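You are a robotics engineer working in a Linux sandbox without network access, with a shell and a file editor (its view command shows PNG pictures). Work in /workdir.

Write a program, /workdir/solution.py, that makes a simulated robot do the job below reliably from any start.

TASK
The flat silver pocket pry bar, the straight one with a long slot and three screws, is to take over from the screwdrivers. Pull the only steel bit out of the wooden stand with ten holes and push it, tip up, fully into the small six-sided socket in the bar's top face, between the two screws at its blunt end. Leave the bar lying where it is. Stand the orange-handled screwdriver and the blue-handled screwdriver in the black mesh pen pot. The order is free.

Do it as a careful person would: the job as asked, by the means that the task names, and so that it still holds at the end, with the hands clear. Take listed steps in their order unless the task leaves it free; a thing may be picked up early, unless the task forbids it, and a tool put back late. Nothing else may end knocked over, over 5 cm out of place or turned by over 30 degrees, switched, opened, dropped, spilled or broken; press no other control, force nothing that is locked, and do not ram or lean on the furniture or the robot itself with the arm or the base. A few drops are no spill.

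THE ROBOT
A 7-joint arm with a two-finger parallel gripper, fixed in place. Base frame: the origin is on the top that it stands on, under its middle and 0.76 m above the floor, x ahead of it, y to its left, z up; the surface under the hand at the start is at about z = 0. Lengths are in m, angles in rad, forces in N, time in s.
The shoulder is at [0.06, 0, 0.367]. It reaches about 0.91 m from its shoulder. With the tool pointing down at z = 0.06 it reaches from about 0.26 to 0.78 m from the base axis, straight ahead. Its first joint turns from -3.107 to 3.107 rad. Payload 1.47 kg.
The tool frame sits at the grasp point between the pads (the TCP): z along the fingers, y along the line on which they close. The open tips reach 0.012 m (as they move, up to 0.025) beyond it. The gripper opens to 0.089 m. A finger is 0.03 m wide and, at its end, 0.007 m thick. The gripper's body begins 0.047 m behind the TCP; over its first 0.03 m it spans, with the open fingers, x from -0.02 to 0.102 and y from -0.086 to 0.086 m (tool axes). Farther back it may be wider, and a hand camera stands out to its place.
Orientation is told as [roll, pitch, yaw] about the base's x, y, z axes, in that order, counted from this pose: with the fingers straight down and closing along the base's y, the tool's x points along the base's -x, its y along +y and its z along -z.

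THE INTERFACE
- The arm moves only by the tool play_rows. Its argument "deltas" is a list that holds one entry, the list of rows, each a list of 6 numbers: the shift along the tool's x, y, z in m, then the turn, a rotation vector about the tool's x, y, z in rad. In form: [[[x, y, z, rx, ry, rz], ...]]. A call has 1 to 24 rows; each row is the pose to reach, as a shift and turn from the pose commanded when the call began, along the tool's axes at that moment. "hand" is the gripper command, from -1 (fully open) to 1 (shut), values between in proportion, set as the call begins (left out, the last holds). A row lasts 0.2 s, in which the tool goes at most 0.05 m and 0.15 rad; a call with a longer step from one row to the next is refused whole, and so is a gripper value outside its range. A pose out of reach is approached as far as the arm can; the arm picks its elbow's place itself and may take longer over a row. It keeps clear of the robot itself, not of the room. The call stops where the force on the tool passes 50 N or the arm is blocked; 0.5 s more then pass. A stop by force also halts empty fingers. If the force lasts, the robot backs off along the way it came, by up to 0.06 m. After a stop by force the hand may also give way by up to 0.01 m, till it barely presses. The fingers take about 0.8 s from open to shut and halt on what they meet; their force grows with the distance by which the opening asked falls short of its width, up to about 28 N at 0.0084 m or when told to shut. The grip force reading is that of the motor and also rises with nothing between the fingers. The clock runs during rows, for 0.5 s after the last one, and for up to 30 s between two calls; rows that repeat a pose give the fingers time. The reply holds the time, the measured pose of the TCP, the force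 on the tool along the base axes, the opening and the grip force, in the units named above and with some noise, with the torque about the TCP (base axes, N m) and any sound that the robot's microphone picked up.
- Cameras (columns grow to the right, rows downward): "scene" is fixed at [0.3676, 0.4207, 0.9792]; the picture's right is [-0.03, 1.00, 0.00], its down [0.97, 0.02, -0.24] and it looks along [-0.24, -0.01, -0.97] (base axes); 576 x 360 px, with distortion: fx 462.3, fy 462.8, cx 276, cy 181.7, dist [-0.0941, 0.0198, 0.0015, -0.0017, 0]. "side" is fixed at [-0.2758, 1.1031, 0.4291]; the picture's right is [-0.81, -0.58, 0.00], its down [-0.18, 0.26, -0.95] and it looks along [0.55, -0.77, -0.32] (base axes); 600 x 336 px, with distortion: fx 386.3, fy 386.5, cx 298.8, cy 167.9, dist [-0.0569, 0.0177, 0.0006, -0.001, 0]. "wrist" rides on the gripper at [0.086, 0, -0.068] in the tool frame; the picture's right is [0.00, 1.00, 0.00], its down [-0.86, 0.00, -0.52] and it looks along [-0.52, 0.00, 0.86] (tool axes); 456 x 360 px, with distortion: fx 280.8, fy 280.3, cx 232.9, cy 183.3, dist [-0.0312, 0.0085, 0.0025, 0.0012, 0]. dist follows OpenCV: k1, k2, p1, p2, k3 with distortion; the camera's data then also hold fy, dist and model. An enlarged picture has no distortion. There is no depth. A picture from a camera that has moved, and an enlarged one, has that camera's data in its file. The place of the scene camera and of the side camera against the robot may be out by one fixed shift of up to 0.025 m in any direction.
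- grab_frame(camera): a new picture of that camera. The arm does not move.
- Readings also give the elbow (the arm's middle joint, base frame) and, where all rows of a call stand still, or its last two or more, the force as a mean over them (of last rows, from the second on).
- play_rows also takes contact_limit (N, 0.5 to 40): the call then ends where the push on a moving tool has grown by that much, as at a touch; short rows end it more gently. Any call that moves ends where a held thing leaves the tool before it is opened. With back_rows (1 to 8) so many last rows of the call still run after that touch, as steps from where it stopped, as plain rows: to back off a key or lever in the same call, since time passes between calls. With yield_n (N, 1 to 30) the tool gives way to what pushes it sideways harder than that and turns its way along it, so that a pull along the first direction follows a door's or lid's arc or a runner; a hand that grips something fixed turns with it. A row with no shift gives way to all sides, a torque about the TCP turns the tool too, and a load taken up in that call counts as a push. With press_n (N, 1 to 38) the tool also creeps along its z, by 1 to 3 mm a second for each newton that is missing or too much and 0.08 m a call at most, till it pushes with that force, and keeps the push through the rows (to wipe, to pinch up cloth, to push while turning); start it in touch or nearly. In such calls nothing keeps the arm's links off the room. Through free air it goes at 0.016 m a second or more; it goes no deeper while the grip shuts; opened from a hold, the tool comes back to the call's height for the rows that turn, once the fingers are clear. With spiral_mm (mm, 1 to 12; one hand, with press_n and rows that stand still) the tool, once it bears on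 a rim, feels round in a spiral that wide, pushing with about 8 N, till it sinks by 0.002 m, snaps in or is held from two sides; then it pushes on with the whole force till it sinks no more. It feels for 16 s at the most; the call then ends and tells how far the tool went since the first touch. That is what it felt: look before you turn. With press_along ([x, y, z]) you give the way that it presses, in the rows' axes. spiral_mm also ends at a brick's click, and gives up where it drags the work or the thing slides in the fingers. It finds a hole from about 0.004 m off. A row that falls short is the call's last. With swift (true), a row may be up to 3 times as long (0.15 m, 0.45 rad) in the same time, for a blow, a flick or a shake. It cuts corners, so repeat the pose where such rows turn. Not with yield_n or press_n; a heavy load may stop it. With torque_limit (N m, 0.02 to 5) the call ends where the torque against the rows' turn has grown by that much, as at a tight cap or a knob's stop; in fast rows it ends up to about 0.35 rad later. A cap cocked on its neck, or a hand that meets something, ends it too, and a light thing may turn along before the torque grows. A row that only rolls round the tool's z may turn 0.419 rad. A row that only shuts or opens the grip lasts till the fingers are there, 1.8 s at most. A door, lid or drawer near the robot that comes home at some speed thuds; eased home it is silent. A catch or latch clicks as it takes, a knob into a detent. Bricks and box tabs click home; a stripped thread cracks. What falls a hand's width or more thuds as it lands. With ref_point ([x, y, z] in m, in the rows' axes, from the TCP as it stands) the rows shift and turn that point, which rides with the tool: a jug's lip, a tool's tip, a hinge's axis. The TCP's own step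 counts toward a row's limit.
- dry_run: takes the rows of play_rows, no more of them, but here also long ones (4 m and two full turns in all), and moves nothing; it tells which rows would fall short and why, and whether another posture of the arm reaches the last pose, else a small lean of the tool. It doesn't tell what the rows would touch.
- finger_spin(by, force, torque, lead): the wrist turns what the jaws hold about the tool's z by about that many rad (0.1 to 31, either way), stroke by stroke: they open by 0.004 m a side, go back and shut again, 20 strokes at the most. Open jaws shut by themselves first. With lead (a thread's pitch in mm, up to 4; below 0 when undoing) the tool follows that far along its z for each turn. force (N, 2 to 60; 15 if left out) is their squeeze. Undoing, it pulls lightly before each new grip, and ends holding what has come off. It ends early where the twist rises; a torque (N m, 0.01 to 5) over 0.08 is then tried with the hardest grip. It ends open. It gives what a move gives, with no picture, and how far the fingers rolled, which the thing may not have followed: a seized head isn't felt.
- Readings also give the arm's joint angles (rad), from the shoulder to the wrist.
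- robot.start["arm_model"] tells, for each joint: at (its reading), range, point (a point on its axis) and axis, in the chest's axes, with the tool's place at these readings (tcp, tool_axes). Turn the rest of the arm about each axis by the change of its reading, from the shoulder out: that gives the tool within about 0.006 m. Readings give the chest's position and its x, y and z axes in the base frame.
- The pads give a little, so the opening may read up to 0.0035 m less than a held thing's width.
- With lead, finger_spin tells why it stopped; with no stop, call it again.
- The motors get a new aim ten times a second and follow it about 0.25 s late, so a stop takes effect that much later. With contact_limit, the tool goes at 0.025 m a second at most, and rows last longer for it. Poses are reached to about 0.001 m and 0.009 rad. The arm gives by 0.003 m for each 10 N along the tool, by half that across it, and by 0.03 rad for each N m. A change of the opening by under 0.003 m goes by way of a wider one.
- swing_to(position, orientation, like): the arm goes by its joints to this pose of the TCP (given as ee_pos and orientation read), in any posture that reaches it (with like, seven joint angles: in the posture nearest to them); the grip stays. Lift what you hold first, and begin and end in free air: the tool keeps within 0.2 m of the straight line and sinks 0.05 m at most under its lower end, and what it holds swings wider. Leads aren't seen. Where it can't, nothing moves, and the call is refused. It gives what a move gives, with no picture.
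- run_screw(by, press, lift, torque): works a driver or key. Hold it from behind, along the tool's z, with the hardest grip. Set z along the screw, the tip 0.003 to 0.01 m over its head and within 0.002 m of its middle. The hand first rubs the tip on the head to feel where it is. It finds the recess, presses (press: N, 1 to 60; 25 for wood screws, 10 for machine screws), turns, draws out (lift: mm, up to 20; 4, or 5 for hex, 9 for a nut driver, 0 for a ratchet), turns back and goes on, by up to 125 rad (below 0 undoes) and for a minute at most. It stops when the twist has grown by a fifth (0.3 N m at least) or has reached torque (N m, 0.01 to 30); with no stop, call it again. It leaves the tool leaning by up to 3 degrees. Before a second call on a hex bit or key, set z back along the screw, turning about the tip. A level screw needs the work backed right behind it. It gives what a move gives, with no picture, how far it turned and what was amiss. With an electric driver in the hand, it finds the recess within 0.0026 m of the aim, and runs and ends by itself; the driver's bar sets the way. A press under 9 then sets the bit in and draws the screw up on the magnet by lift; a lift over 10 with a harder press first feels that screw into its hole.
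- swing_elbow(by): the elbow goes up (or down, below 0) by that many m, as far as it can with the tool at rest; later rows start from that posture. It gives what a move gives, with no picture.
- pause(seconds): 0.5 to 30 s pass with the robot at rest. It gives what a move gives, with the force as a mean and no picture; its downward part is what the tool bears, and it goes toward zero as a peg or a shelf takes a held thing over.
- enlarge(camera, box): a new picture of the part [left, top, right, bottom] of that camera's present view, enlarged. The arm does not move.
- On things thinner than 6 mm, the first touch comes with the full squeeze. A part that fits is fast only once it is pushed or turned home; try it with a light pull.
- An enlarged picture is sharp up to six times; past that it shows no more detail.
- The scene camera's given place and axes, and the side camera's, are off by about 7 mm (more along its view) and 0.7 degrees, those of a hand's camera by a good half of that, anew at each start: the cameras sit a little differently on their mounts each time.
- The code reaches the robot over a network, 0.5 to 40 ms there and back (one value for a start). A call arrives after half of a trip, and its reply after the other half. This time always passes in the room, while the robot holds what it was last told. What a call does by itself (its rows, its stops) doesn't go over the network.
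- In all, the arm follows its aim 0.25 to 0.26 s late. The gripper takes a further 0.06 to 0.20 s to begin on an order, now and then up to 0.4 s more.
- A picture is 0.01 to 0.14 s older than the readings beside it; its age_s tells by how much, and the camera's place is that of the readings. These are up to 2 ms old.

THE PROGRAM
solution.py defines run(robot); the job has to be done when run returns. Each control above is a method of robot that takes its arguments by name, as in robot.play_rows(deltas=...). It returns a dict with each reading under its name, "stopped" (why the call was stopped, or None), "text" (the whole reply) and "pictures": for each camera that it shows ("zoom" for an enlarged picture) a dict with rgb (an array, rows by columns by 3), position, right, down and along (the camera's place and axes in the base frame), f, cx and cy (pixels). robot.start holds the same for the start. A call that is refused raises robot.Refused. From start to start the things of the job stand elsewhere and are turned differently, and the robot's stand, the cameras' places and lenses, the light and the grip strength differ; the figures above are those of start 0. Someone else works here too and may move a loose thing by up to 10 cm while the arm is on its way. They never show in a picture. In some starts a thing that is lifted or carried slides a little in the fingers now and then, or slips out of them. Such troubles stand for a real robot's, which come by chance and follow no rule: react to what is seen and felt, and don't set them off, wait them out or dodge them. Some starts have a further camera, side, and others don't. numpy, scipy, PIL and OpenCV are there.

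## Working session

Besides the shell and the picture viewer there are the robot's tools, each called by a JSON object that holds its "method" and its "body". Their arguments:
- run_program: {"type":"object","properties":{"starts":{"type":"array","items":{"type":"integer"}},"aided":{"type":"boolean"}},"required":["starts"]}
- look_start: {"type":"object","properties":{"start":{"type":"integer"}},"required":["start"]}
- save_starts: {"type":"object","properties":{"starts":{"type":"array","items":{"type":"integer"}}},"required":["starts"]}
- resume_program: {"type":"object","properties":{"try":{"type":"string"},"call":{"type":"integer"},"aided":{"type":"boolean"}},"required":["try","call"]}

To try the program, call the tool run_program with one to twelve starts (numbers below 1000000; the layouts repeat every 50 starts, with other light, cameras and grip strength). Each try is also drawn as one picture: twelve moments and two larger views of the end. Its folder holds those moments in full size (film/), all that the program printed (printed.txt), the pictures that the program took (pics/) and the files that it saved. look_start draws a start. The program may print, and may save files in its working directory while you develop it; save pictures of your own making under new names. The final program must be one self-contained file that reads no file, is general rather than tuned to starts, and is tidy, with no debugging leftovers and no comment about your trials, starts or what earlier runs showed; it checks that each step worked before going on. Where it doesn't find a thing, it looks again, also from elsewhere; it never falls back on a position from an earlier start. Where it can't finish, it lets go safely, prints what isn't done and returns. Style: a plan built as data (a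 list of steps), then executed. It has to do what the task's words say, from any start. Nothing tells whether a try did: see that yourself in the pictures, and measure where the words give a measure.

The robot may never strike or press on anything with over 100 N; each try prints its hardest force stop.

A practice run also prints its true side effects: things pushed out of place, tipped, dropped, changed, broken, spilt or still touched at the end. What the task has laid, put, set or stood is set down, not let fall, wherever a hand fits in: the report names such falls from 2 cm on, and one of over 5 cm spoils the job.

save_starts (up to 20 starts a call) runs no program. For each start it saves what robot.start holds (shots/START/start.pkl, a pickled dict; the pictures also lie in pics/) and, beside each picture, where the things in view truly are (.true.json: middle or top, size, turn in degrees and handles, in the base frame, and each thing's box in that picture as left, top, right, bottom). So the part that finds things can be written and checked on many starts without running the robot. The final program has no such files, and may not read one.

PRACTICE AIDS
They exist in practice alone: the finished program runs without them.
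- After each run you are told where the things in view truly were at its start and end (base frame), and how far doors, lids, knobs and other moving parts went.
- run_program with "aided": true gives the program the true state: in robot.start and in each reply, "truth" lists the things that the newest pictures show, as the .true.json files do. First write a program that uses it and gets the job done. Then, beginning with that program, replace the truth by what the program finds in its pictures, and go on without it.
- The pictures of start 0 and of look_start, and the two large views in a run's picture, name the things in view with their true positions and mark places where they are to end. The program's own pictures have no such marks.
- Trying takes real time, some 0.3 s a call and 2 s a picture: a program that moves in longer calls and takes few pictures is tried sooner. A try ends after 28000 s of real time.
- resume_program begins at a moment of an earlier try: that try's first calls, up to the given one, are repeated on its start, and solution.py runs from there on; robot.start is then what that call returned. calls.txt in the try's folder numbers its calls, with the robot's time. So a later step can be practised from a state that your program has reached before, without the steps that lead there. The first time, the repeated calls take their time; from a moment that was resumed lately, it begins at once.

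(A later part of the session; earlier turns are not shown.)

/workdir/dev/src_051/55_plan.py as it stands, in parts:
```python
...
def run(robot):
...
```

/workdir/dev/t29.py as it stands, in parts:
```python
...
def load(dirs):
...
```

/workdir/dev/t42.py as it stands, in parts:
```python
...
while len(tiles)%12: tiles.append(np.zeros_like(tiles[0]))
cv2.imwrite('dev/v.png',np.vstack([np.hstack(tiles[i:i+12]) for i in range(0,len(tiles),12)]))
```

{"method": "run_program", "body": {"starts": [35,36,37,38,39,40,41,42,43,44,45,46]}}

```text
start 35: the program ran to its end; ended at 303 s after 210 calls; force stops 0; side effects: none; picture: runs/051_start35/film.png
truly, at the start (base frame, m): size fifteen star bit middle [0.033, 0.35, 0.023], turned 0.0 degrees; pry bar side socket top [0.169, 0.553, 0.003], turned -92.0 degrees; cross screwdriver middle [0.23, 0.659, 0.011], turned 158.0 degrees; pen pot middle [0.229, 0.361, 0.049], turned -3.0 degrees; flat screwdriver middle [0.338, 0.358, 0.011], turned -62.0 degrees; bit stand middle [0.046, 0.35, 0.01], turned -90.0 degrees; cross bit middle [0.166, 0.476, 0.006], turned -92.0 degrees; pry bar cover plate middle [0.168, 0.512, 0.008], turned -92.0 degrees; pocket pry bar middle [0.167, 0.5, 0.004], turned -92.0 degrees; flat bit middle [0.168, 0.511, 0.006], turned -92.0 degrees
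truly, at the end (base frame, m): pry bar side socket top [0.17, 0.553, 0.003], turned -92.0 degrees; cross screwdriver middle [0.237, 0.354, 0.077], turned 120.0 degrees; pen pot middle [0.229, 0.361, 0.049], turned -3.0 degrees; flat screwdriver middle [0.217, 0.361, 0.079], turned -25.0 degrees; tip-end screw middle [0.166, 0.451, 0.007], turned -92.0 degrees; cross bit middle [0.167, 0.476, 0.006], turned -92.0 degrees; pocket pry bar middle [0.168, 0.5, 0.004], turned -92.0 degrees; pry bar cover plate middle [0.169, 0.512, 0.008], turned -92.0 degrees; bit stand middle [0.046, 0.35, 0.01], turned -90.0 degrees; wristwatch middle [0.436, 0.36, 0.005], turned -93.0 degrees; bunch of keys middle [0.456, 0.54, 0.003], turned -60.0 degrees; torch middle [0.526, 0.37, 0.022], turned -86.0 degrees; threadlocker cap middle [0.535, 0.17, 0.067], turned -80.0 degrees

start 36: the program ran to its end; ended at 3518 s after 1945 calls; force stops 0; side effects: none; picture: runs/051_start36/film.png
truly, at the start (base frame, m): pry bar side socket top [0.152, 0.603, 0.003], turned -92.0 degrees; cross screwdriver middle [0.24, 0.629, 0.011], turned 77.0 degrees; pen pot middle [0.25, 0.475, 0.049], turned 89.0 degrees; flat screwdriver middle [0.34, 0.42, 0.011], turned 90.0 degrees; bit stand middle [0.03, 0.4, 0.01], turned -90.0 degrees
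truly, at the end (base frame, m): pry bar side socket top [0.153, 0.6, 0.003], turned -92.0 degrees; cross screwdriver middle [0.24, 0.476, 0.077], turned -25.0 degrees; pen pot middle [0.25, 0.475, 0.049], turned 89.0 degrees; flat screwdriver middle [0.26, 0.48, 0.079], turned -174.0 degrees; tip-end screw middle [0.149, 0.499, 0.007], turned -92.0 degrees; cross bit middle [0.15, 0.524, 0.006], turned -92.0 degrees; pry bar cover plate middle [0.151, 0.56, 0.008], turned -92.0 degrees; flat bit middle [0.151, 0.559, 0.006], turned -92.0 degrees; pocket pry bar middle [0.151, 0.548, 0.004], turned -92.0 degrees; wristwatch middle [0.42, 0.41, 0.005], turned -93.0 degrees; bunch of keys middle [0.44, 0.59, 0.003], turned -60.0 degrees; bit stand middle [0.029, 0.4, 0.01], turned -90.0 degrees; torch middle [0.51, 0.42, 0.022], turned -86.0 degrees; coin middle [0.525, 0.565, 0.001], turned -90.0 degrees; wallet middle [0.47, 0.72, 0.009], turned -83.0 degrees; coin middle [0.535, 0.605, 0.001], turned -90.0 degrees
truly, parts that move: calliper slide slides from 0 (shut) to 100 (open) mm: -0 at the start, -0 to -0 on the way, -0 at the end
seat the bit in the pry bar's socket: the upright bit slipped in the fingers
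seat the bit in the pry bar's socket: the bit is not to be seen
seat the bit in the pry bar's socket: the bit is not to be seen
seat the bit in the pry bar's socket: the bit is not to be seen
seat the bit in the pry bar's socket: the bit is not to be seen
seat the bit in the pry bar's socket: the bit is not to be seen
seat the bit in the pry bar's socket: the fingers did not get the lying bit
seat the bit in the pry bar's socket: the bit has shifted in the fingers

start 37: the program ran to its end; ended at 348 s after 247 calls; force stops 0; side effects: none; picture: runs/051_start37/film.png
truly, at the start (base frame, m): size fifteen star bit middle [0.08, 0.4, 0.023], turned 0.0 degrees; pry bar side socket top [0.215, 0.603, 0.003], turned -92.0 degrees; cross screwdriver middle [0.217, 0.675, 0.011], turned 3.0 degrees; pen pot middle [0.213, 0.388, 0.049], turned -47.0 degrees; flat screwdriver middle [0.351, 0.492, 0.011], turned -60.0 degrees; bit stand middle [0.093, 0.4, 0.01], turned -90.0 degrees; cross bit middle [0.212, 0.526, 0.006], turned -92.0 degrees; pocket pry bar middle [0.213, 0.55, 0.004], turned -92.0 degrees; pry bar cover plate middle [0.214, 0.562, 0.008], turned -92.0 degrees; flat bit middle [0.214, 0.561, 0.006], turned -92.0 degrees
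truly, at the end (base frame, m): size fifteen star bit middle [0.215, 0.603, 0.015], turned -17.0 degrees; pry bar side socket top [0.215, 0.603, 0.003], turned -90.0 degrees; cross screwdriver middle [0.222, 0.385, 0.077], turned 149.0 degrees; pen pot middle [0.213, 0.388, 0.049], turned -46.0 degrees; flat screwdriver middle [0.201, 0.385, 0.079], turned -2.0 degrees; tip-end screw middle [0.214, 0.502, 0.007], turned -90.0 degrees; bit stand middle [0.092, 0.4, 0.01], turned -90.0 degrees; cross bit middle [0.214, 0.527, 0.006], turned -90.0 degrees; pocket pry bar middle [0.214, 0.55, 0.004], turned -90.0 degrees; pry bar cover plate middle [0.214, 0.562, 0.008], turned -90.0 degrees; flat bit middle [0.214, 0.561, 0.006], turned -90.0 degrees; wristwatch middle [0.483, 0.41, 0.005], turned -93.0 degrees; threadlocker cap middle [0.535, 0.22, 0.067], turned -80.0 degrees; magnetic bit handle middle [0.244, 0.065, 0.011], turned 1.0 degrees
truly, parts that move: calliper slide slides from 0 (shut) to 100 (open) mm: -0 at the start, -0 to -0 on the way, -0 at the end
stand the orange screwdriver in the pot: a swing was stopped: the held thing left the tool; the commanded pose is now the measured one

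start 38: the program ran to its end; ended at 389 s after 255 calls; force stops 0; side effects: none; picture: runs/051_start38/film.png
truly, at the start (base frame, m): pry bar side socket top [0.293, 0.65, 0.003], turned -92.0 degrees; cross screwdriver middle [0.232, 0.762, 0.011], turned 175.0 degrees; pen pot middle [0.262, 0.288, 0.049], turned -146.0 degrees; flat screwdriver middle [0.396, 0.719, 0.011], turned -58.0 degrees; bit stand middle [0.17, 0.447, 0.01], turned -90.0 degrees; tip-end screw middle [0.289, 0.548, 0.007], turned -92.0 degrees; cross bit middle [0.29, 0.573, 0.006], turned -92.0 degrees; threadlocker cap middle [0.535, 0.22, 0.067], turned -80.0 degrees; pocket pry bar middle [0.291, 0.597, 0.004], turned -92.0 degrees; flat bit middle [0.292, 0.608, 0.006], turned -92.0 degrees; pry bar cover plate middle [0.292, 0.609, 0.008], turned -92.0 degrees; threadlocker stick middle [0.535, 0.22, 0.034], turned -80.0 degrees; notch screw middle [0.293, 0.633, 0.007], turned -92.0 degrees; wristwatch middle [0.56, 0.457, 0.005], turned -93.0 degrees; socket-end screw middle [0.293, 0.658, 0.007], turned -92.0 degrees
truly, at the end (base frame, m): pry bar side socket top [0.293, 0.649, 0.003], turned -93.0 degrees; cross screwdriver middle [0.265, 0.278, 0.077], turned 120.0 degrees; pen pot middle [0.262, 0.287, 0.049], turned -145.0 degrees; flat screwdriver middle [0.248, 0.288, 0.081], turned -34.0 degrees; bit stand middle [0.169, 0.447, 0.01], turned -90.0 degrees; threadlocker cap middle [0.535, 0.22, 0.067], turned -80.0 degrees; magnetic bit handle middle [0.244, 0.065, 0.011], turned 1.0 degrees; threadlocker stick middle [0.535, 0.22, 0.034], turned -80.0 degrees; cross bit middle [0.29, 0.573, 0.006], turned -93.0 degrees; pocket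 pry bar middle [0.291, 0.596, 0.004], turned -93.0 degrees; flat bit middle [0.292, 0.607, 0.006], turned -93.0 degrees; pry bar cover plate middle [0.292, 0.608, 0.008], turned -93.0 degrees; wristwatch middle [0.56, 0.457, 0.005], turned -93.0 degrees
truly, parts that move: calliper slide slides from 0 (shut) to 100 (open) mm: -0 at the start, -0 to -0 on the way, -0 at the end

start 39: the program ran to its end; ended at 326 s after 229 calls; force stops 0; side effects: none; picture: runs/051_start39/film.png
truly, at the start (base frame, m): pry bar side socket top [0.131, 0.603, 0.003], turned -92.0 degrees; cross screwdriver middle [0.032, 0.65, 0.011], turned 0.0 degrees; pen pot middle [0.277, 0.351, 0.049], turned -97.0 degrees; flat screwdriver middle [0.334, 0.503, 0.011], turned -91.0 degrees; tip-end screw middle [0.127, 0.501, 0.007], turned -92.0 degrees; bit stand middle [0.008, 0.4, 0.01], turned -90.0 degrees; cross bit middle [0.128, 0.526, 0.006], turned -92.0 degrees; pocket pry bar middle [0.129, 0.55, 0.004], turned -92.0 degrees; pry bar cover plate middle [0.129, 0.562, 0.008], turned -92.0 degrees; flat bit middle [0.129, 0.561, 0.006], turned -92.0 degrees; notch screw middle [0.131, 0.586, 0.007], turned -92.0 degrees; socket-end screw middle [0.131, 0.611, 0.007], turned -92.0 degrees; wristwatch middle [0.398, 0.41, 0.005], turned -93.0 degrees
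truly, at the end (base frame, m): size fifteen star bit middle [0.131, 0.604, 0.015], turned -21.0 degrees; pry bar side socket top [0.131, 0.604, 0.003], turned -93.0 degrees; cross screwdriver middle [0.285, 0.345, 0.077], turned 122.0 degrees; pen pot middle [0.277, 0.352, 0.049], turned -97.0 degrees; flat screwdriver middle [0.265, 0.352, 0.079], turned -26.0 degrees; wristwatch middle [0.398, 0.41, 0.005], turned -93.0 degrees; torch middle [0.488, 0.42, 0.022], turned -86.0 degrees; threadlocker cap middle [0.535, 0.22, 0.067], turned -80.0 degrees; threadlocker stick middle [0.535, 0.22, 0.034], turned -80.0 degrees; cross bit middle [0.128, 0.527, 0.006], turned -93.0 degrees; pocket pry bar middle [0.129, 0.551, 0.004], turned -93.0 degrees; bunch of keys middle [0.418, 0.59, 0.003], turned -60.0 degrees; flat bit middle [0.129, 0.562, 0.006], turned -93.0 degrees; pry bar cover plate middle [0.129, 0.563, 0.008], turned -93.0 degrees; magnetic bit handle middle [0.244, 0.065, 0.011], turned 1.0 degrees; bit stand middle [0.009, 0.399, 0.01], turned -90.0 degrees

start 40: the program ran to its end; ended at 544 s after 372 calls; force stops 0; side effects: none; picture: runs/051_start40/film.png
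truly, at the start (base frame, m): size fifteen star bit middle [0.059, 0.45, 0.023], turned 0.0 degrees; pry bar side socket top [0.194, 0.653, 0.003], turned -92.0 degrees; cross screwdriver middle [0.202, 0.799, 0.011], turned -130.0 degrees; pen pot middle [0.204, 0.323, 0.049], turned 9.0 degrees; flat screwdriver middle [0.334, 0.657, 0.011], turned -27.0 degrees
truly, at the end (base frame, m): size fifteen star bit middle [0.194, 0.653, 0.015], turned -20.0 degrees; pry bar side socket top [0.194, 0.653, 0.003], turned -92.0 degrees; cross screwdriver middle [0.209, 0.314, 0.077], turned 123.0 degrees; pen pot middle [0.204, 0.323, 0.049], turned 9.0 degrees; flat screwdriver middle [0.19, 0.321, 0.079], turned -30.0 degrees; bit stand middle [0.073, 0.45, 0.01], turned -90.0 degrees; magnetic bit handle middle [0.244, 0.115, 0.011], turned 1.0 degrees; cross bit middle [0.191, 0.577, 0.006], turned -92.0 degrees; pocket pry bar middle [0.192, 0.601, 0.004], turned -92.0 degrees; threadlocker cap middle [0.535, 0.27, 0.067], turned -80.0 degrees; wristwatch middle [0.462, 0.46, 0.005], turned -93.0 degrees; flat bit middle [0.193, 0.612, 0.006], turned -92.0 degrees; pry bar cover plate middle [0.193, 0.613, 0.008], turned -92.0 degrees; threadlocker stick middle [0.535, 0.27, 0.034], turned -80.0 degrees; screw test block middle [0.23, 0.0, 0.01], turned -84.0 degrees
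truly, parts that move: calliper slide slides from 0 (shut) to 100 (open) mm: -0 at the start, -0 to -0 on the way, -0 at the end
stand the orange screwdriver in the pot: a swing was stopped: the held thing left the tool; the commanded pose is now the measured one
stand the blue screwdriver in the pot: a swing was stopped: the held thing left the tool; the commanded pose is now the measured one
stand the blue screwdriver in the pot: the blue slipped in the fingers

start 41: the program ran to its end; ended at 368 s after 245 calls; force stops 0; side effects: none; picture: runs/051_start41/film.png
truly, at the start (base frame, m): pry bar side socket top [0.175, 0.553, 0.003], turned -92.0 degrees; cross screwdriver middle [0.077, 0.6, 0.011], turned 0.0 degrees; pen pot middle [0.287, 0.221, 0.049], turned 32.0 degrees; flat screwdriver middle [0.256, 0.578, 0.011], turned -107.0 degrees; threadlocker cap middle [0.535, 0.17, 0.067], turned -80.0 degrees; threadlocker stick middle [0.535, 0.17, 0.034], turned -80.0 degrees; wristwatch middle [0.443, 0.36, 0.005], turned -93.0 degrees; torch middle [0.533, 0.37, 0.022], turned -86.0 degrees
truly, at the end (base frame, m): pry bar side socket top [0.175, 0.552, 0.003], turned -93.0 degrees; cross screwdriver middle [0.277, 0.225, 0.077], turned -4.0 degrees; pen pot middle [0.286, 0.221, 0.049], turned 32.0 degrees; flat screwdriver middle [0.292, 0.211, 0.079], turned 145.0 degrees; threadlocker cap middle [0.535, 0.17, 0.067], turned -80.0 degrees; wristwatch middle [0.443, 0.36, 0.005], turned -93.0 degrees; threadlocker stick middle [0.535, 0.17, 0.034], turned -80.0 degrees; magnetic bit handle middle [0.244, 0.015, 0.011], turned 1.0 degrees; torch middle [0.533, 0.37, 0.022], turned -86.0 degrees; tip-end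 screw middle [0.17, 0.451, 0.007], turned -93.0 degrees; bit stand middle [0.052, 0.35, 0.01], turned -90.0 degrees; cross bit middle [0.171, 0.476, 0.006], turned -93.0 degrees; pocket pry bar middle [0.172, 0.5, 0.004], turned -93.0 degrees; pry bar cover plate middle [0.173, 0.512, 0.008], turned -93.0 degrees; tin lid middle [0.42, -0.1, 0.057], turned -90.0 degrees; screw test block middle [0.23, -0.1, 0.01], turned -84.0 degrees
truly, parts that move: calliper slide slides from 0 (shut) to 100 (open) mm: -0 at the start, -0 to -0 on the way, -0 at the end

start 42: the program ran to its end; ended at 333 s after 224 calls; force stops 0; side effects: none; picture: runs/051_start42/film.png
truly, at the start (base frame, m): size fifteen star bit middle [0.11, 0.45, 0.023], turned 0.0 degrees; pry bar side socket top [0.245, 0.653, 0.003], turned -92.0 degrees; cross screwdriver middle [0.138, 0.828, 0.011], turned -152.0 degrees; pen pot middle [0.352, 0.391, 0.049], turned -106.0 degrees; flat screwdriver middle [0.389, 0.668, 0.011], turned 94.0 degrees; bit stand middle [0.123, 0.45, 0.01], turned -90.0 degrees
truly, at the end (base frame, m): size fifteen star bit middle [0.246, 0.653, 0.015], turned -20.0 degrees; pry bar side socket top [0.246, 0.653, 0.003], turned -93.0 degrees; cross screwdriver middle [0.359, 0.382, 0.077], turned 120.0 degrees; pen pot middle [0.352, 0.39, 0.049], turned -106.0 degrees; flat screwdriver middle [0.339, 0.389, 0.079], turned -30.0 degrees; threadlocker cap middle [0.535, 0.27, 0.067], turned -80.0 degrees; threadlocker stick middle [0.535, 0.27, 0.034], turned -80.0 degrees; wristwatch middle [0.513, 0.46, 0.005], turned -93.0 degrees; tip-end screw middle [0.241, 0.552, 0.007], turned -93.0 degrees; torch middle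 [0.603, 0.47, 0.022], turned -86.0 degrees; cross bit middle [0.242, 0.577, 0.006], turned -93.0 degrees; bit stand middle [0.123, 0.45, 0.01], turned -90.0 degrees; pocket pry bar middle [0.243, 0.601, 0.004], turned -93.0 degrees; flat bit middle [0.244, 0.612, 0.006], turned -93.0 degrees; pry bar cover plate middle [0.244, 0.613, 0.008], turned -93.0 degrees; magnetic bit handle middle [0.244, 0.115, 0.011], turned 1.0 degrees
truly, parts that move: calliper slide slides from 0 (shut) to 100 (open) mm: -0 at the start, -0 to -0 on the way, -0 at the end; kitchen scale tare button slides from 0 (shut) to 2 (open) mm: -0 at the start, -0 to -0 on the way, -0 at the end

start 43: the program ran to its end; ended at 476 s after 328 calls; force stops 0; side effects: none; picture: runs/051_start43/film.png
truly, at the start (base frame, m): pry bar side socket top [0.215, 0.653, 0.003], turned -92.0 degrees; cross screwdriver middle [0.315, 0.636, 0.011], turned -139.0 degrees; pen pot middle [0.164, 0.324, 0.049], turned 103.0 degrees; flat screwdriver middle [0.36, 0.442, 0.011], turned -78.0 degrees; threadlocker cap middle [0.535, 0.27, 0.067], turned -80.0 degrees; threadlocker stick middle [0.535, 0.27, 0.034], turned -80.0 degrees; wristwatch middle [0.483, 0.46, 0.005], turned -93.0 degrees; torch middle [0.573, 0.47, 0.022], turned -86.0 degrees; tin lid middle [0.42, 0.0, 0.057], turned -90.0 degrees; lever-lid tin middle [0.42, 0.0, 0.029], turned -90.0 degrees; magnetic bit handle middle [0.244, 0.115, 0.011], turned 1.0 degrees; tumbler middle [0.59, 0.0, 0.046], turned -90.0 degrees; crown cap middle [0.55, -0.13, 0.164], turned -105.0 degrees
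truly, at the end (base frame, m): pry bar side socket top [0.215, 0.65, 0.003], turned -82.0 degrees; cross screwdriver middle [0.156, 0.319, 0.077], turned 26.0 degrees; pen pot middle [0.164, 0.324, 0.049], turned 103.0 degrees; flat screwdriver middle [0.175, 0.314, 0.081], turned 175.0 degrees; bit stand middle [0.093, 0.449, 0.01], turned -90.0 degrees; magnetic bit handle middle [0.244, 0.115, 0.011], turned 1.0 degrees; cross bit middle [0.226, 0.574, 0.006], turned -82.0 degrees; pocket pry bar middle [0.222, 0.598, 0.004], turned -82.0 degrees; flat bit middle [0.221, 0.609, 0.006], turned -82.0 degrees; pry bar cover plate middle [0.221, 0.61, 0.008], turned -82.0 degrees; threadlocker cap middle [0.535, 0.27, 0.067], turned -80.0 degrees; wristwatch middle [0.483, 0.46, 0.005], turned -93.0 degrees
seat the bit in the pry bar's socket: a swing was stopped: the held thing left the tool; the commanded pose is now the measured one
stand the orange screwdriver in the pot: the fingers did not get the orange

start 44: the program ran to its end; ended at 592 s after 392 calls; force stops 0; side effects: none; picture: runs/051_start44/film.png
truly, at the start (base frame, m): size fifteen star bit middle [0.101, 0.35, 0.023], turned 0.0 degrees; pry bar side socket top [0.237, 0.553, 0.003], turned -92.0 degrees; cross screwdriver middle [0.28, 0.748, 0.011], turned -2.0 degrees; pen pot middle [0.252, 0.339, 0.049], turned -81.0 degrees; flat screwdriver middle [0.355, 0.546, 0.011], turned 139.0 degrees; bit stand middle [0.114, 0.35, 0.01], turned -90.0 degrees; pry bar cover plate middle [0.236, 0.512, 0.008], turned -92.0 degrees; flat bit middle [0.236, 0.511, 0.006], turned -92.0 degrees; pocket pry bar middle [0.235, 0.5, 0.004], turned -92.0 degrees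; cross bit middle [0.234, 0.476, 0.006], turned -92.0 degrees
truly, at the end (base frame, m): size fifteen star bit middle [0.235, 0.553, 0.015], turned -17.0 degrees; pry bar side socket top [0.235, 0.553, 0.003], turned -89.0 degrees; cross screwdriver middle [0.218, 0.276, 0.077], turned 126.0 degrees; pen pot middle [0.215, 0.285, 0.049], turned -81.0 degrees; flat screwdriver middle [0.201, 0.287, 0.081], turned -43.0 degrees; bit stand middle [0.114, 0.35, 0.01], turned -90.0 degrees; pocket pry bar middle [0.236, 0.5, 0.004], turned -89.0 degrees; flat bit middle [0.236, 0.511, 0.006], turned -89.0 degrees; pry bar cover plate middle [0.236, 0.512, 0.008], turned -89.0 degrees; magnetic bit handle middle [0.244, 0.015, 0.011], turned 1.0 degrees; threadlocker cap middle [0.535, 0.17, 0.067], turned -80.0 degrees; wristwatch middle [0.504, 0.36, 0.005], turned -93.0 degrees; threadlocker stick middle [0.535, 0.17, 0.034], turned -80.0 degrees
truly, parts that move: calliper slide slides from 0 (shut) to 100 (open) mm: -0 at the start, -0 to -0 on the way, -0 at the end
seat the bit in the pry bar's socket: a swing was stopped: the held thing left the tool; the commanded pose is now the measured one
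stand the orange screwdriver in the pot: the orange slipped in the fingers
stand the orange screwdriver in the pot: the orange slipped in the fingers

start 45: the program ran to its end; ended at 328 s after 233 calls; force stops 0; side effects: none; picture: runs/051_start45/film.png
truly, at the start (base frame, m): pry bar side socket top [0.164, 0.603, 0.003], turned -92.0 degrees; cross screwdriver middle [0.065, 0.65, 0.011], turned 0.0 degrees; pen pot middle [0.291, 0.42, 0.049], turned 156.0 degrees; flat screwdriver middle [0.293, 0.684, 0.011], turned -97.0 degrees; threadlocker cap middle [0.535, 0.22, 0.067], turned -80.0 degrees; threadlocker stick middle [0.535, 0.22, 0.034], turned -80.0 degrees; wristwatch middle [0.431, 0.41, 0.005], turned -93.0 degrees; torch middle [0.521, 0.42, 0.022], turned -86.0 degrees; tin lid middle [0.42, -0.05, 0.057], turned -90.0 degrees; magnetic bit handle middle [0.244, 0.065, 0.011], turned 1.0 degrees; lever-lid tin middle [0.42, -0.05, 0.029], turned -90.0 degrees
truly, at the end (base frame, m): pry bar side socket top [0.164, 0.603, 0.003], turned -92.0 degrees; cross screwdriver middle [0.283, 0.427, 0.077], turned -31.0 degrees; pen pot middle [0.291, 0.42, 0.049], turned 155.0 degrees; flat screwdriver middle [0.304, 0.42, 0.079], turned 146.0 degrees; wristwatch middle [0.431, 0.41, 0.005], turned -93.0 degrees; pocket pry bar middle [0.163, 0.55, 0.004], turned -92.0 degrees; pry bar cover plate middle [0.163, 0.562, 0.008], turned -92.0 degrees; torch middle [0.521, 0.42, 0.022], turned -86.0 degrees; bunch of keys middle [0.451, 0.59, 0.003], turned -60.0 degrees; bit stand middle [0.042, 0.4, 0.01], turned -90.0 degrees; threadlocker cap middle [0.535, 0.22, 0.067], turned -80.0 degrees; coin middle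 [0.536, 0.565, 0.001], turned -90.0 degrees; threadlocker stick middle [0.535, 0.22, 0.034], turned -80.0 degrees; coin middle [0.546, 0.605, 0.001], turned -90.0 degrees; wallet middle [0.481, 0.72, 0.009], turned -83.0 degrees

start 46: the program ran to its end; ended at 380 s after 259 calls; force stops 0; side effects: none; picture: runs/051_start46/film.png
truly, at the start (base frame, m): size fifteen star bit middle [0.061, 0.4, 0.023], turned 0.0 degrees; pry bar side socket top [0.196, 0.603, 0.003], turned -92.0 degrees; cross screwdriver middle [0.146, 0.798, 0.011], turned 158.0 degrees; pen pot middle [0.307, 0.485, 0.049], turned -59.0 degrees; flat screwdriver middle [0.325, 0.643, 0.011], turned -86.0 degrees; bit stand middle [0.074, 0.4, 0.01], turned -90.0 degrees
truly, at the end (base frame, m): size fifteen star bit middle [0.196, 0.604, 0.015], turned -18.0 degrees; pry bar side socket top [0.196, 0.604, 0.003], turned -92.0 degrees; cross screwdriver middle [0.317, 0.482, 0.077], turned 156.0 degrees; pen pot middle [0.307, 0.485, 0.049], turned -59.0 degrees; flat screwdriver middle [0.302, 0.497, 0.079], turned -34.0 degrees; tip-end screw middle [0.193, 0.503, 0.007], turned -92.0 degrees; cross bit middle [0.194, 0.528, 0.006], turned -92.0 degrees; pry bar cover plate middle [0.195, 0.563, 0.008], turned -92.0 degrees; flat bit middle [0.195, 0.562, 0.006], turned -92.0 degrees; pocket pry bar middle [0.195, 0.551, 0.004], turned -92.0 degrees; wristwatch middle [0.464, 0.41, 0.005], turned -93.0 degrees; bunch of keys middle [0.484, 0.59, 0.003], turned -60.0 degrees; bit stand middle [0.074, 0.4, 0.01], turned -90.0 degrees; torch middle [0.554, 0.42, 0.022], turned -86.0 degrees; coin middle [0.569, 0.565, 0.001], turned -90.0 degrees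; wallet middle [0.514, 0.72, 0.009], turned -83.0 degrees
truly, parts that move: calliper slide slides from 0 (shut) to 100 (open) mm: -0 at the start, -0 to -0 on the way, -0 at the end
stand the orange screwdriver in the pot: the way is not free
```

```bash
cd /workdir && md5sum solution.py && for d in runs/051_*; do echo $d $(ls $d/pics/*.png | wc -l); done; ls runs/051_start35/pics | tail -12; ls runs/051_start35/film; cat runs/051_start35/pics/$(ls runs/051_start35/pics | grep json | tail -1); cat dev/m.py
```

```text
cb7fe32b42b98986ade44fd6766067be  solution.py
runs/051_start35 65
runs/051_start36 757
runs/051_start37 75
runs/051_start38 70
runs/051_start39 67
runs/051_start40 104
runs/051_start41 76
runs/051_start42 67
runs/051_start43 88
runs/051_start44 103
runs/051_start45 67
runs/051_start46 73
229_zoom.json
229_zoom.png
234_zoom.json
234_zoom.png
237_zoom.json
237_zoom.png
238_zoom.json
238_zoom.png
241_zoom.json
241_zoom.png
244_zoom.json
244_zoom.png
00_0s.png
01_21s.png
02_44s.png
03_60s.png
04_78s.png
05_97s.png
06_124s.png
07_147s.png
08_175s.png
09_207s.png
10_260s.png
11_303s.png
{"position": [0.212, 0.4671, 0.3648], "right": [0.9844, 0.1762, -0.0007], "down": [0.1512, -0.8426, 0.5168], "along": [0.0905, -0.5089, -0.8561], "f": 692.9, "cx": 214.3, "cy": 276.0, "age_s": 0.037}import sys,cv2,numpy as np
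# m.py out cols scale files...
out,cols,sc=sys.argv[1],int(sys.argv[2]),float(sys.argv[3])
ims=[]
for f in sys.argv[4:]:
    im=cv2.imread(f); im=cv2.resize(im,(int(456*sc),int(360*sc)),interpolation=cv2.INTER_AREA if sc<1 else cv2.INTER_CUBIC)
    cv2.putText(im,'/'.join(f.split('/')[-2:])[-28:-4],(3,12),0,0.4,(0,255,0),1); ims.append(im)
while len(ims)%cols: ims.append(np.zeros_like(ims[0]))
cv2.imwrite(out,np.vstack([np.hstack(ims[i:i+cols]) for i in range(0,len(ims),cols)]))
```

View /workdir/runs/051_start36/film.png

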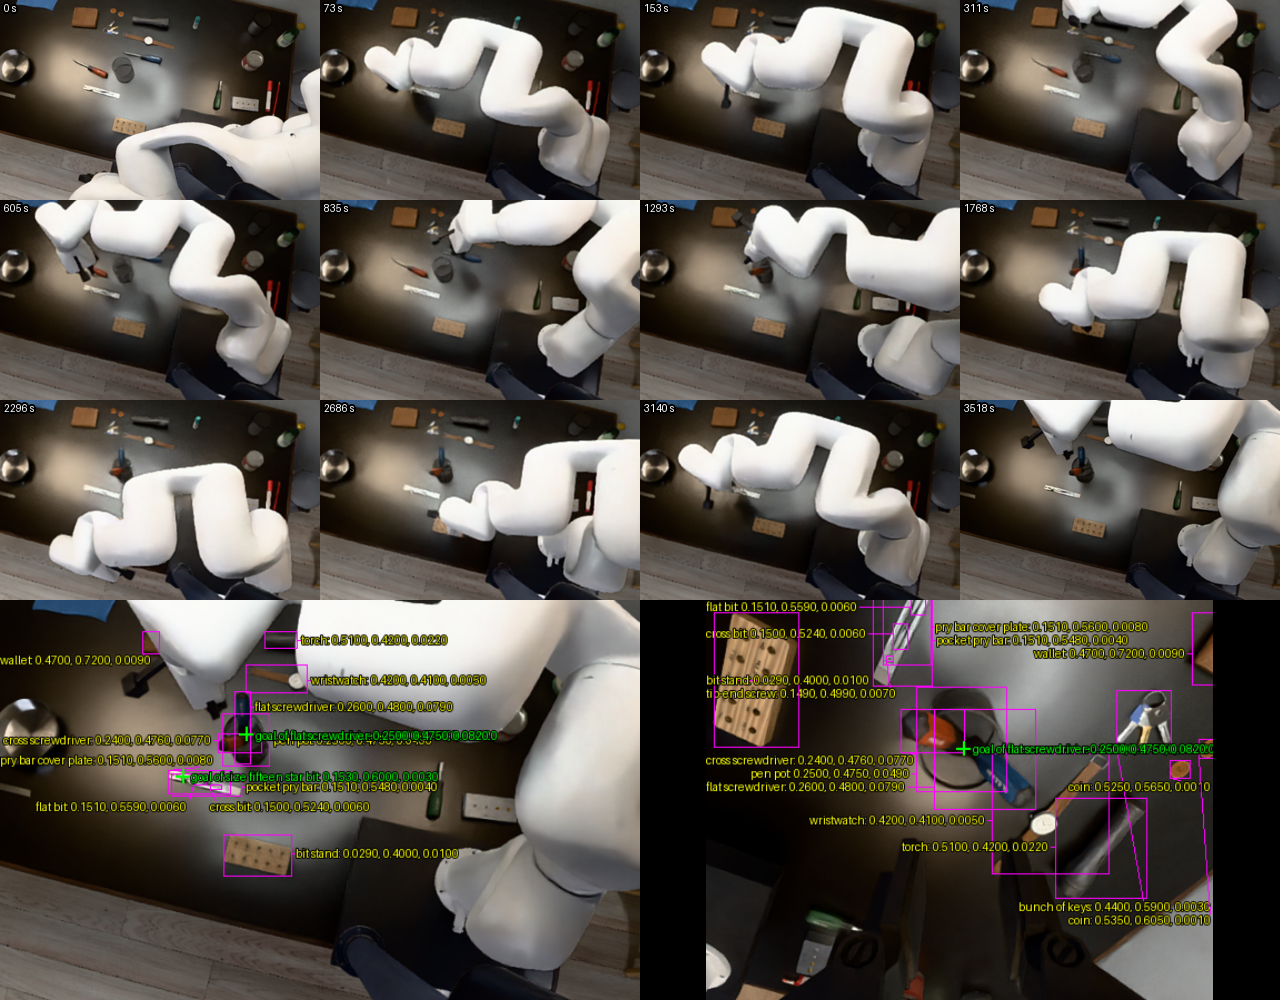

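```bash
cd /workdir && cat > dev/sock.py <<'EOF'
import sys,glob,json,numpy as np,subprocess,re
files=[]
for d in sorted(glob.glob('runs/'+sys.argv[1]+'_*')):
    best=None
    for j in sorted(glob.glob(d+'/pics/*_zoom.json'),key=lambda f:int(re.findall(r'(\d+)_zoom',f)[0])):
        c=json.load(open(j))
        if 0.125<c['position'][2]<0.15 and c['f']>700: best=j
    files.append(best.replace('.json','.png')); print(best)
subprocess.run(['python','dev/m.py','dev/v.png','4','0.8']+files)
EOF
python dev/sock.py 051
```

```text
runs/051_start35/pics/220_zoom.json
runs/051_start36/pics/2003_zoom.json
runs/051_start37/pics/260_zoom.json
runs/051_start38/pics/269_zoom.json
runs/051_start39/pics/239_zoom.json
runs/051_start40/pics/393_zoom.json
runs/051_start41/pics/255_zoom.json
runs/051_start42/pics/235_zoom.json
runs/051_start43/pics/346_zoom.json
runs/051_start44/pics/415_zoom.json
runs/051_start45/pics/245_zoom.json
runs/051_start46/pics/274_zoom.json
```

View /workdir/dev/v.png

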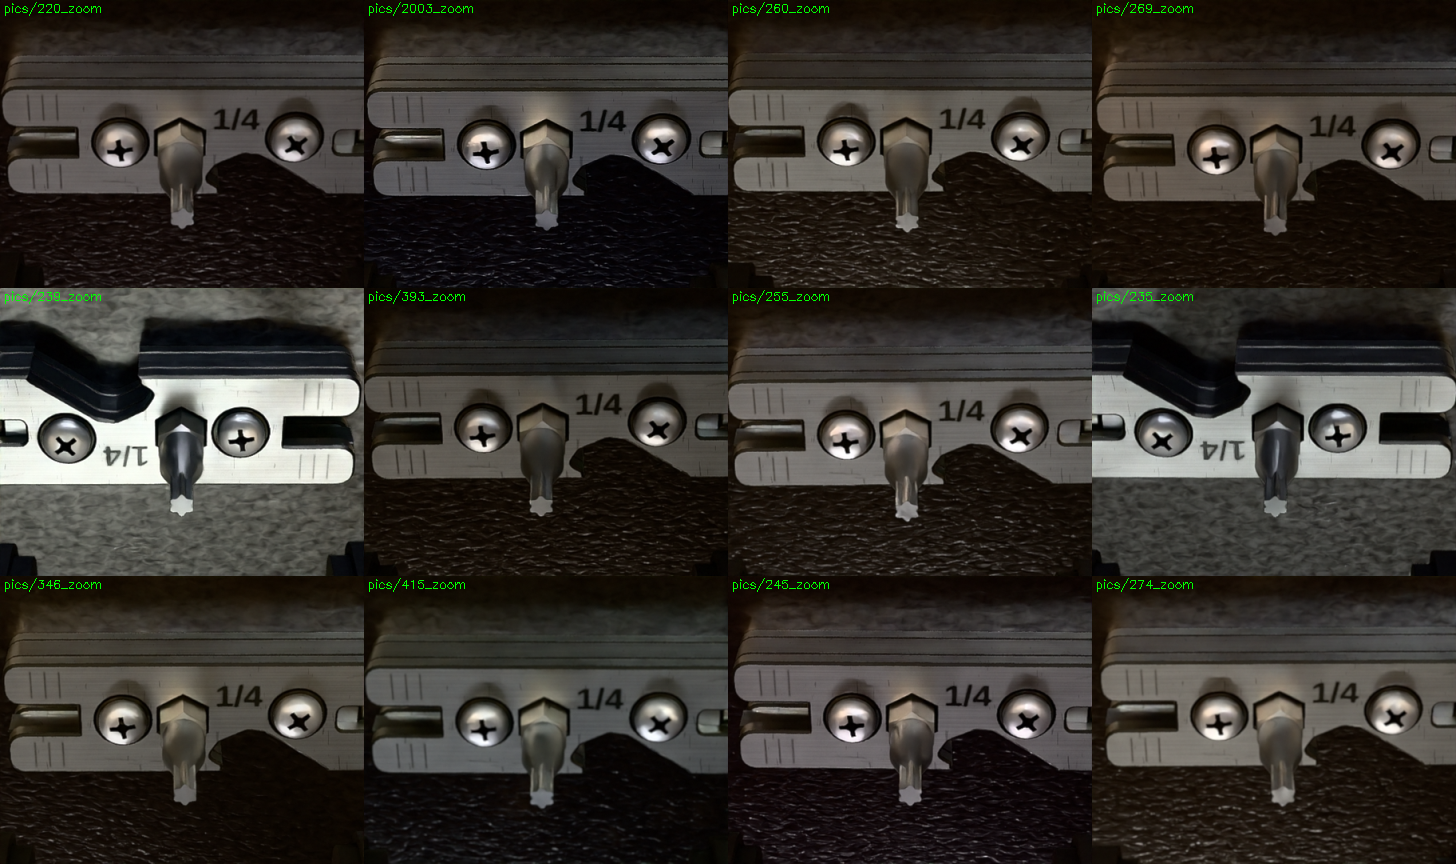

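View /workdir/runs/051_start44/film.png

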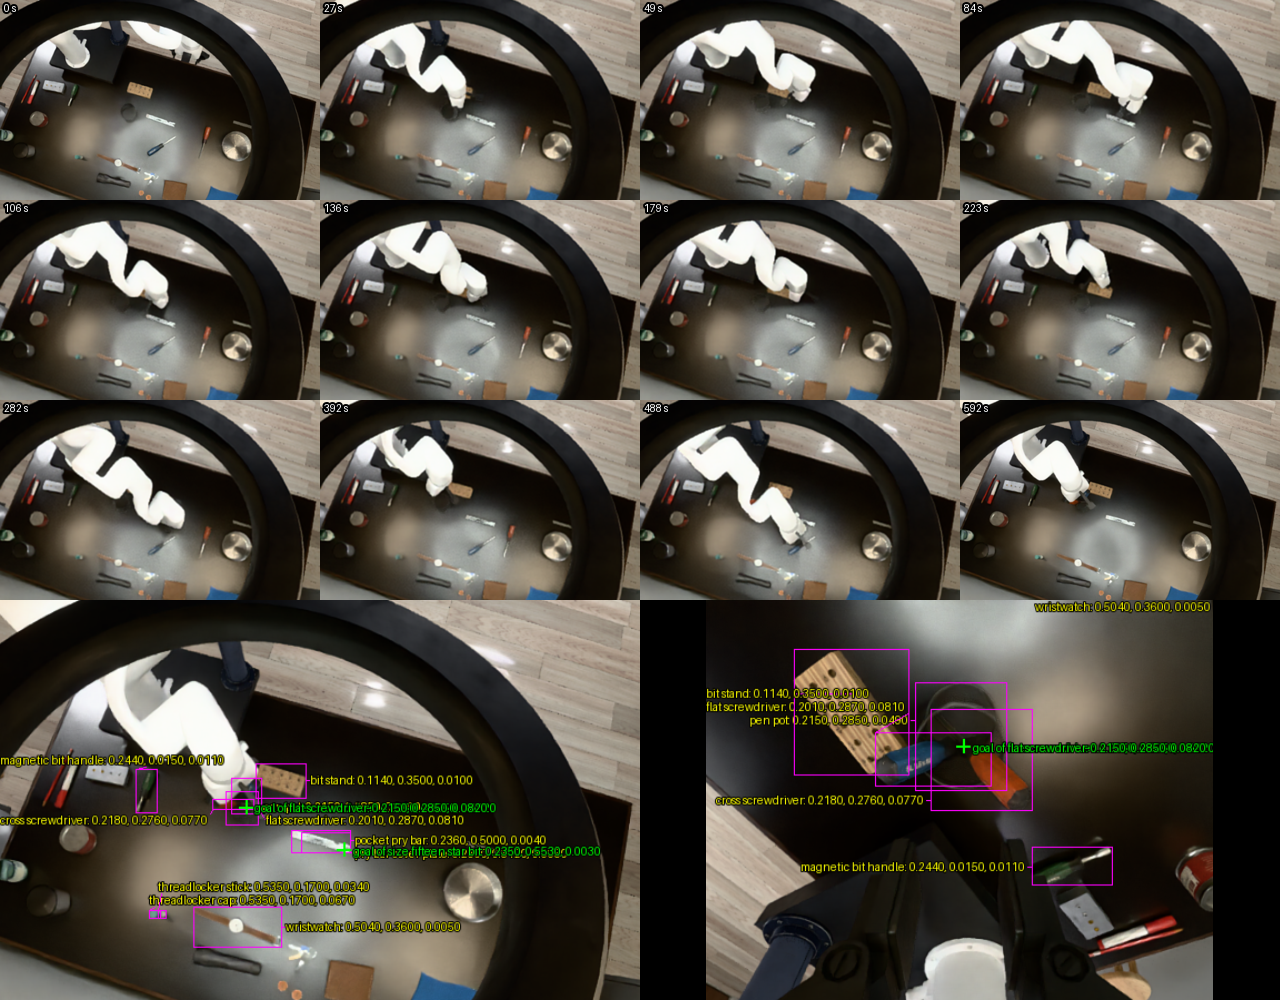

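```bash
cd /workdir && cat runs/051_start44/printed.txt; python - <<'EOF'
import re,json,glob,numpy as np
d='runs/051_start36'
L=[l.split() for l in open(d+'/calls.txt')]
print(L[:2], len(L))
pr=[(l[0],l[1]) for l in L if l[3]=='play_rows']
print(' '.join('%s@%s'%p for p in pr))
EOF
```

```text
seat the bit in the pry bar's socket: a swing was stopped: the held thing left the tool; the commanded pose is now the measured one
stand the orange screwdriver in the pot: the orange slipped in the fingers
stand the orange screwdriver in the pot: the orange slipped in the fingers
[['1', '0.1', 's', 'enlarge'], ['2', '1.7', 's', 'enlarge']] 1945
27@42.9 42@57.1 45@59.9 46@60.9 47@61.8 48@62.9 49@64.5 50@65.6 53@68.3 55@71.4 59@76.0 60@77.4 61@78.5 62@80.3 70@90.8 329@586.7 330@588.1 331@589.2 332@590.4 340@601.4 641@1195.3 642@1196.7 643@1197.8 644@1198.9 662@1220.0 665@1226.1 666@1227.6 667@1228.8 668@1231.1 673@1239.9 674@1244.5 675@1246.1 676@1248.2 681@1254.5 686@1260.5 687@1262.1 688@1263.2 689@1265.7 695@1273.5 696@1275.8 697@1281.2 698@1283.5 699@1286.8 700@1288.4 701@1290.5 730@1322.6 737@1331.2 738@1332.9 739@1334.1 740@1336.4 749@1348.6 750@1350.9 751@1356.3 752@1358.8 753@1362.1 754@1363.4 755@1365.5 766@1379.6 797@1425.5 1066@1966.5 1067@1967.8 1068@1969.0 1069@1970.1 1077@1981.8 1295@2422.2 1296@2423.5 1297@2424.7 1298@2425.8 1306@2437.5 1536@2888.0 1537@2889.4 1538@2890.5 1539@2891.6 1547@2902.0 1578@2947.3 1632@3035.5 1637@3043.6 1638@3045.0 1639@3046.7 1640@3047.5 1641@3049.0 1642@3050.2 1644@3052.5 1645@3053.8 1646@3055.0 1647@3056.5 1655@3065.5 1763@3231.0 1766@3234.9 1767@3236.1 1768@3238.3 1769@3239.0 1770@3240.6 1771@3241.7 1772@3244.0 1775@3251.5 1776@3256.9 1777@3258.2 1778@3260.4 1787@3279.8 1792@3286.5 1793@3287.8 1794@3290.1 1795@3290.9 1796@3292.5 1797@3293.6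 1798@3295.9 1804@3307.3 1805@3312.3 1806@3313.9 1807@3316.0 1808@3317.3 1820@3336.6 1823@3339.3 1824@3340.3 1825@3341.8 1826@3343.3 1827@3344.5 1830@3346.9 1832@3349.9 1835@3353.7 1839@3357.1 1841@3359.9 1844@3368.0 1845@3372.9 1846@3374.5 1847@3376.6 1848@3377.9 1858@3392.2 1871@3410.6 1874@3413.3 1875@3414.6 1876@3416.2 1877@3417.3 1880@3419.8 1882@3423.3 1885@3426.8 1888@3429.2 1889@3430.2 1890@3431.1 1891@3433.3 1892@3438.6 1893@3441.6 1894@3444.5 1895@3447.4 1896@3450.0 1897@3451.3 1898@3454.3 1899@3455.8 1900@3457.3 1901@3458.5 1902@3460.6 1904@3463.7 1905@3465.1 1906@3467.2 1907@3468.5 1915@3477.6 1945@3517.5
```

```bash
cd /workdir && python - <<'EOF'
import re,json,glob,numpy as np,subprocess
d='runs/051_start36'
L=[l.split() for l in open(d+'/calls.txt')]
E=[int(l[0]) for l in L if l[3]=='enlarge']
Z=sorted(glob.glob(d+'/pics/*_zoom.json'),key=lambda f:int(re.findall(r'(\d+)_zoom',f)[0]))
print(len(E),len(Z))
F=[]
for c,j in zip(E,Z):
    if 1605<c<1640 or 1752<c<1785:
        p=json.load(open(j)); o=np.array(p['position']); K=np.array([p['right'],p['down'],p['along']]).T
        ray=K@np.array([(228-p['cx'])/p['f'],(180-p['cy'])/p['f'],1]); g=o-ray*o[2]/ray[2]
        print(c,j[-14:],p['f'],np.round(g[:2],3)); F.append(j.replace('.json','.png'))
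subprocess.run(['python','dev/m.py','dev/v.png','5','0.62']+F[:25])
EOF
```

```text
754 754
1606 1683_zoom.json 1675.9 [0.147 0.515]
1607 1684_zoom.json 1671.1 [0.149 0.546]
1608 1686_zoom.json 1661.8 [0.15  0.578]
1609 1687_zoom.json 1497.7 [0.151 0.609]
1612 1690_zoom.json 1299.9 [0.145 0.594]
1615 1693_zoom.json 1151.0 [0.142 0.591]
1618 1696_zoom.json 1416.6 [0.146 0.592]
1622 1700_zoom.json 1124.7 [0.143 0.595]
1625 1703_zoom.json 1202.1 [0.147 0.593]
1628 1706_zoom.json 1137.7 [0.142 0.591]
1631 1709_zoom.json 1411.9 [0.146 0.592]
1636 1714_zoom.json 1459.0 [0.138 0.593]
1753 1832_zoom.json 1654.0 [0.135 0.592]
1756 1835_zoom.json 1432.5 [0.143 0.587]
1759 1838_zoom.json 1432.5 [0.139 0.591]
1762 1841_zoom.json 1201.1 [0.138 0.589]
1782 1861_zoom.json 1202.1 [0.218 0.595]
```

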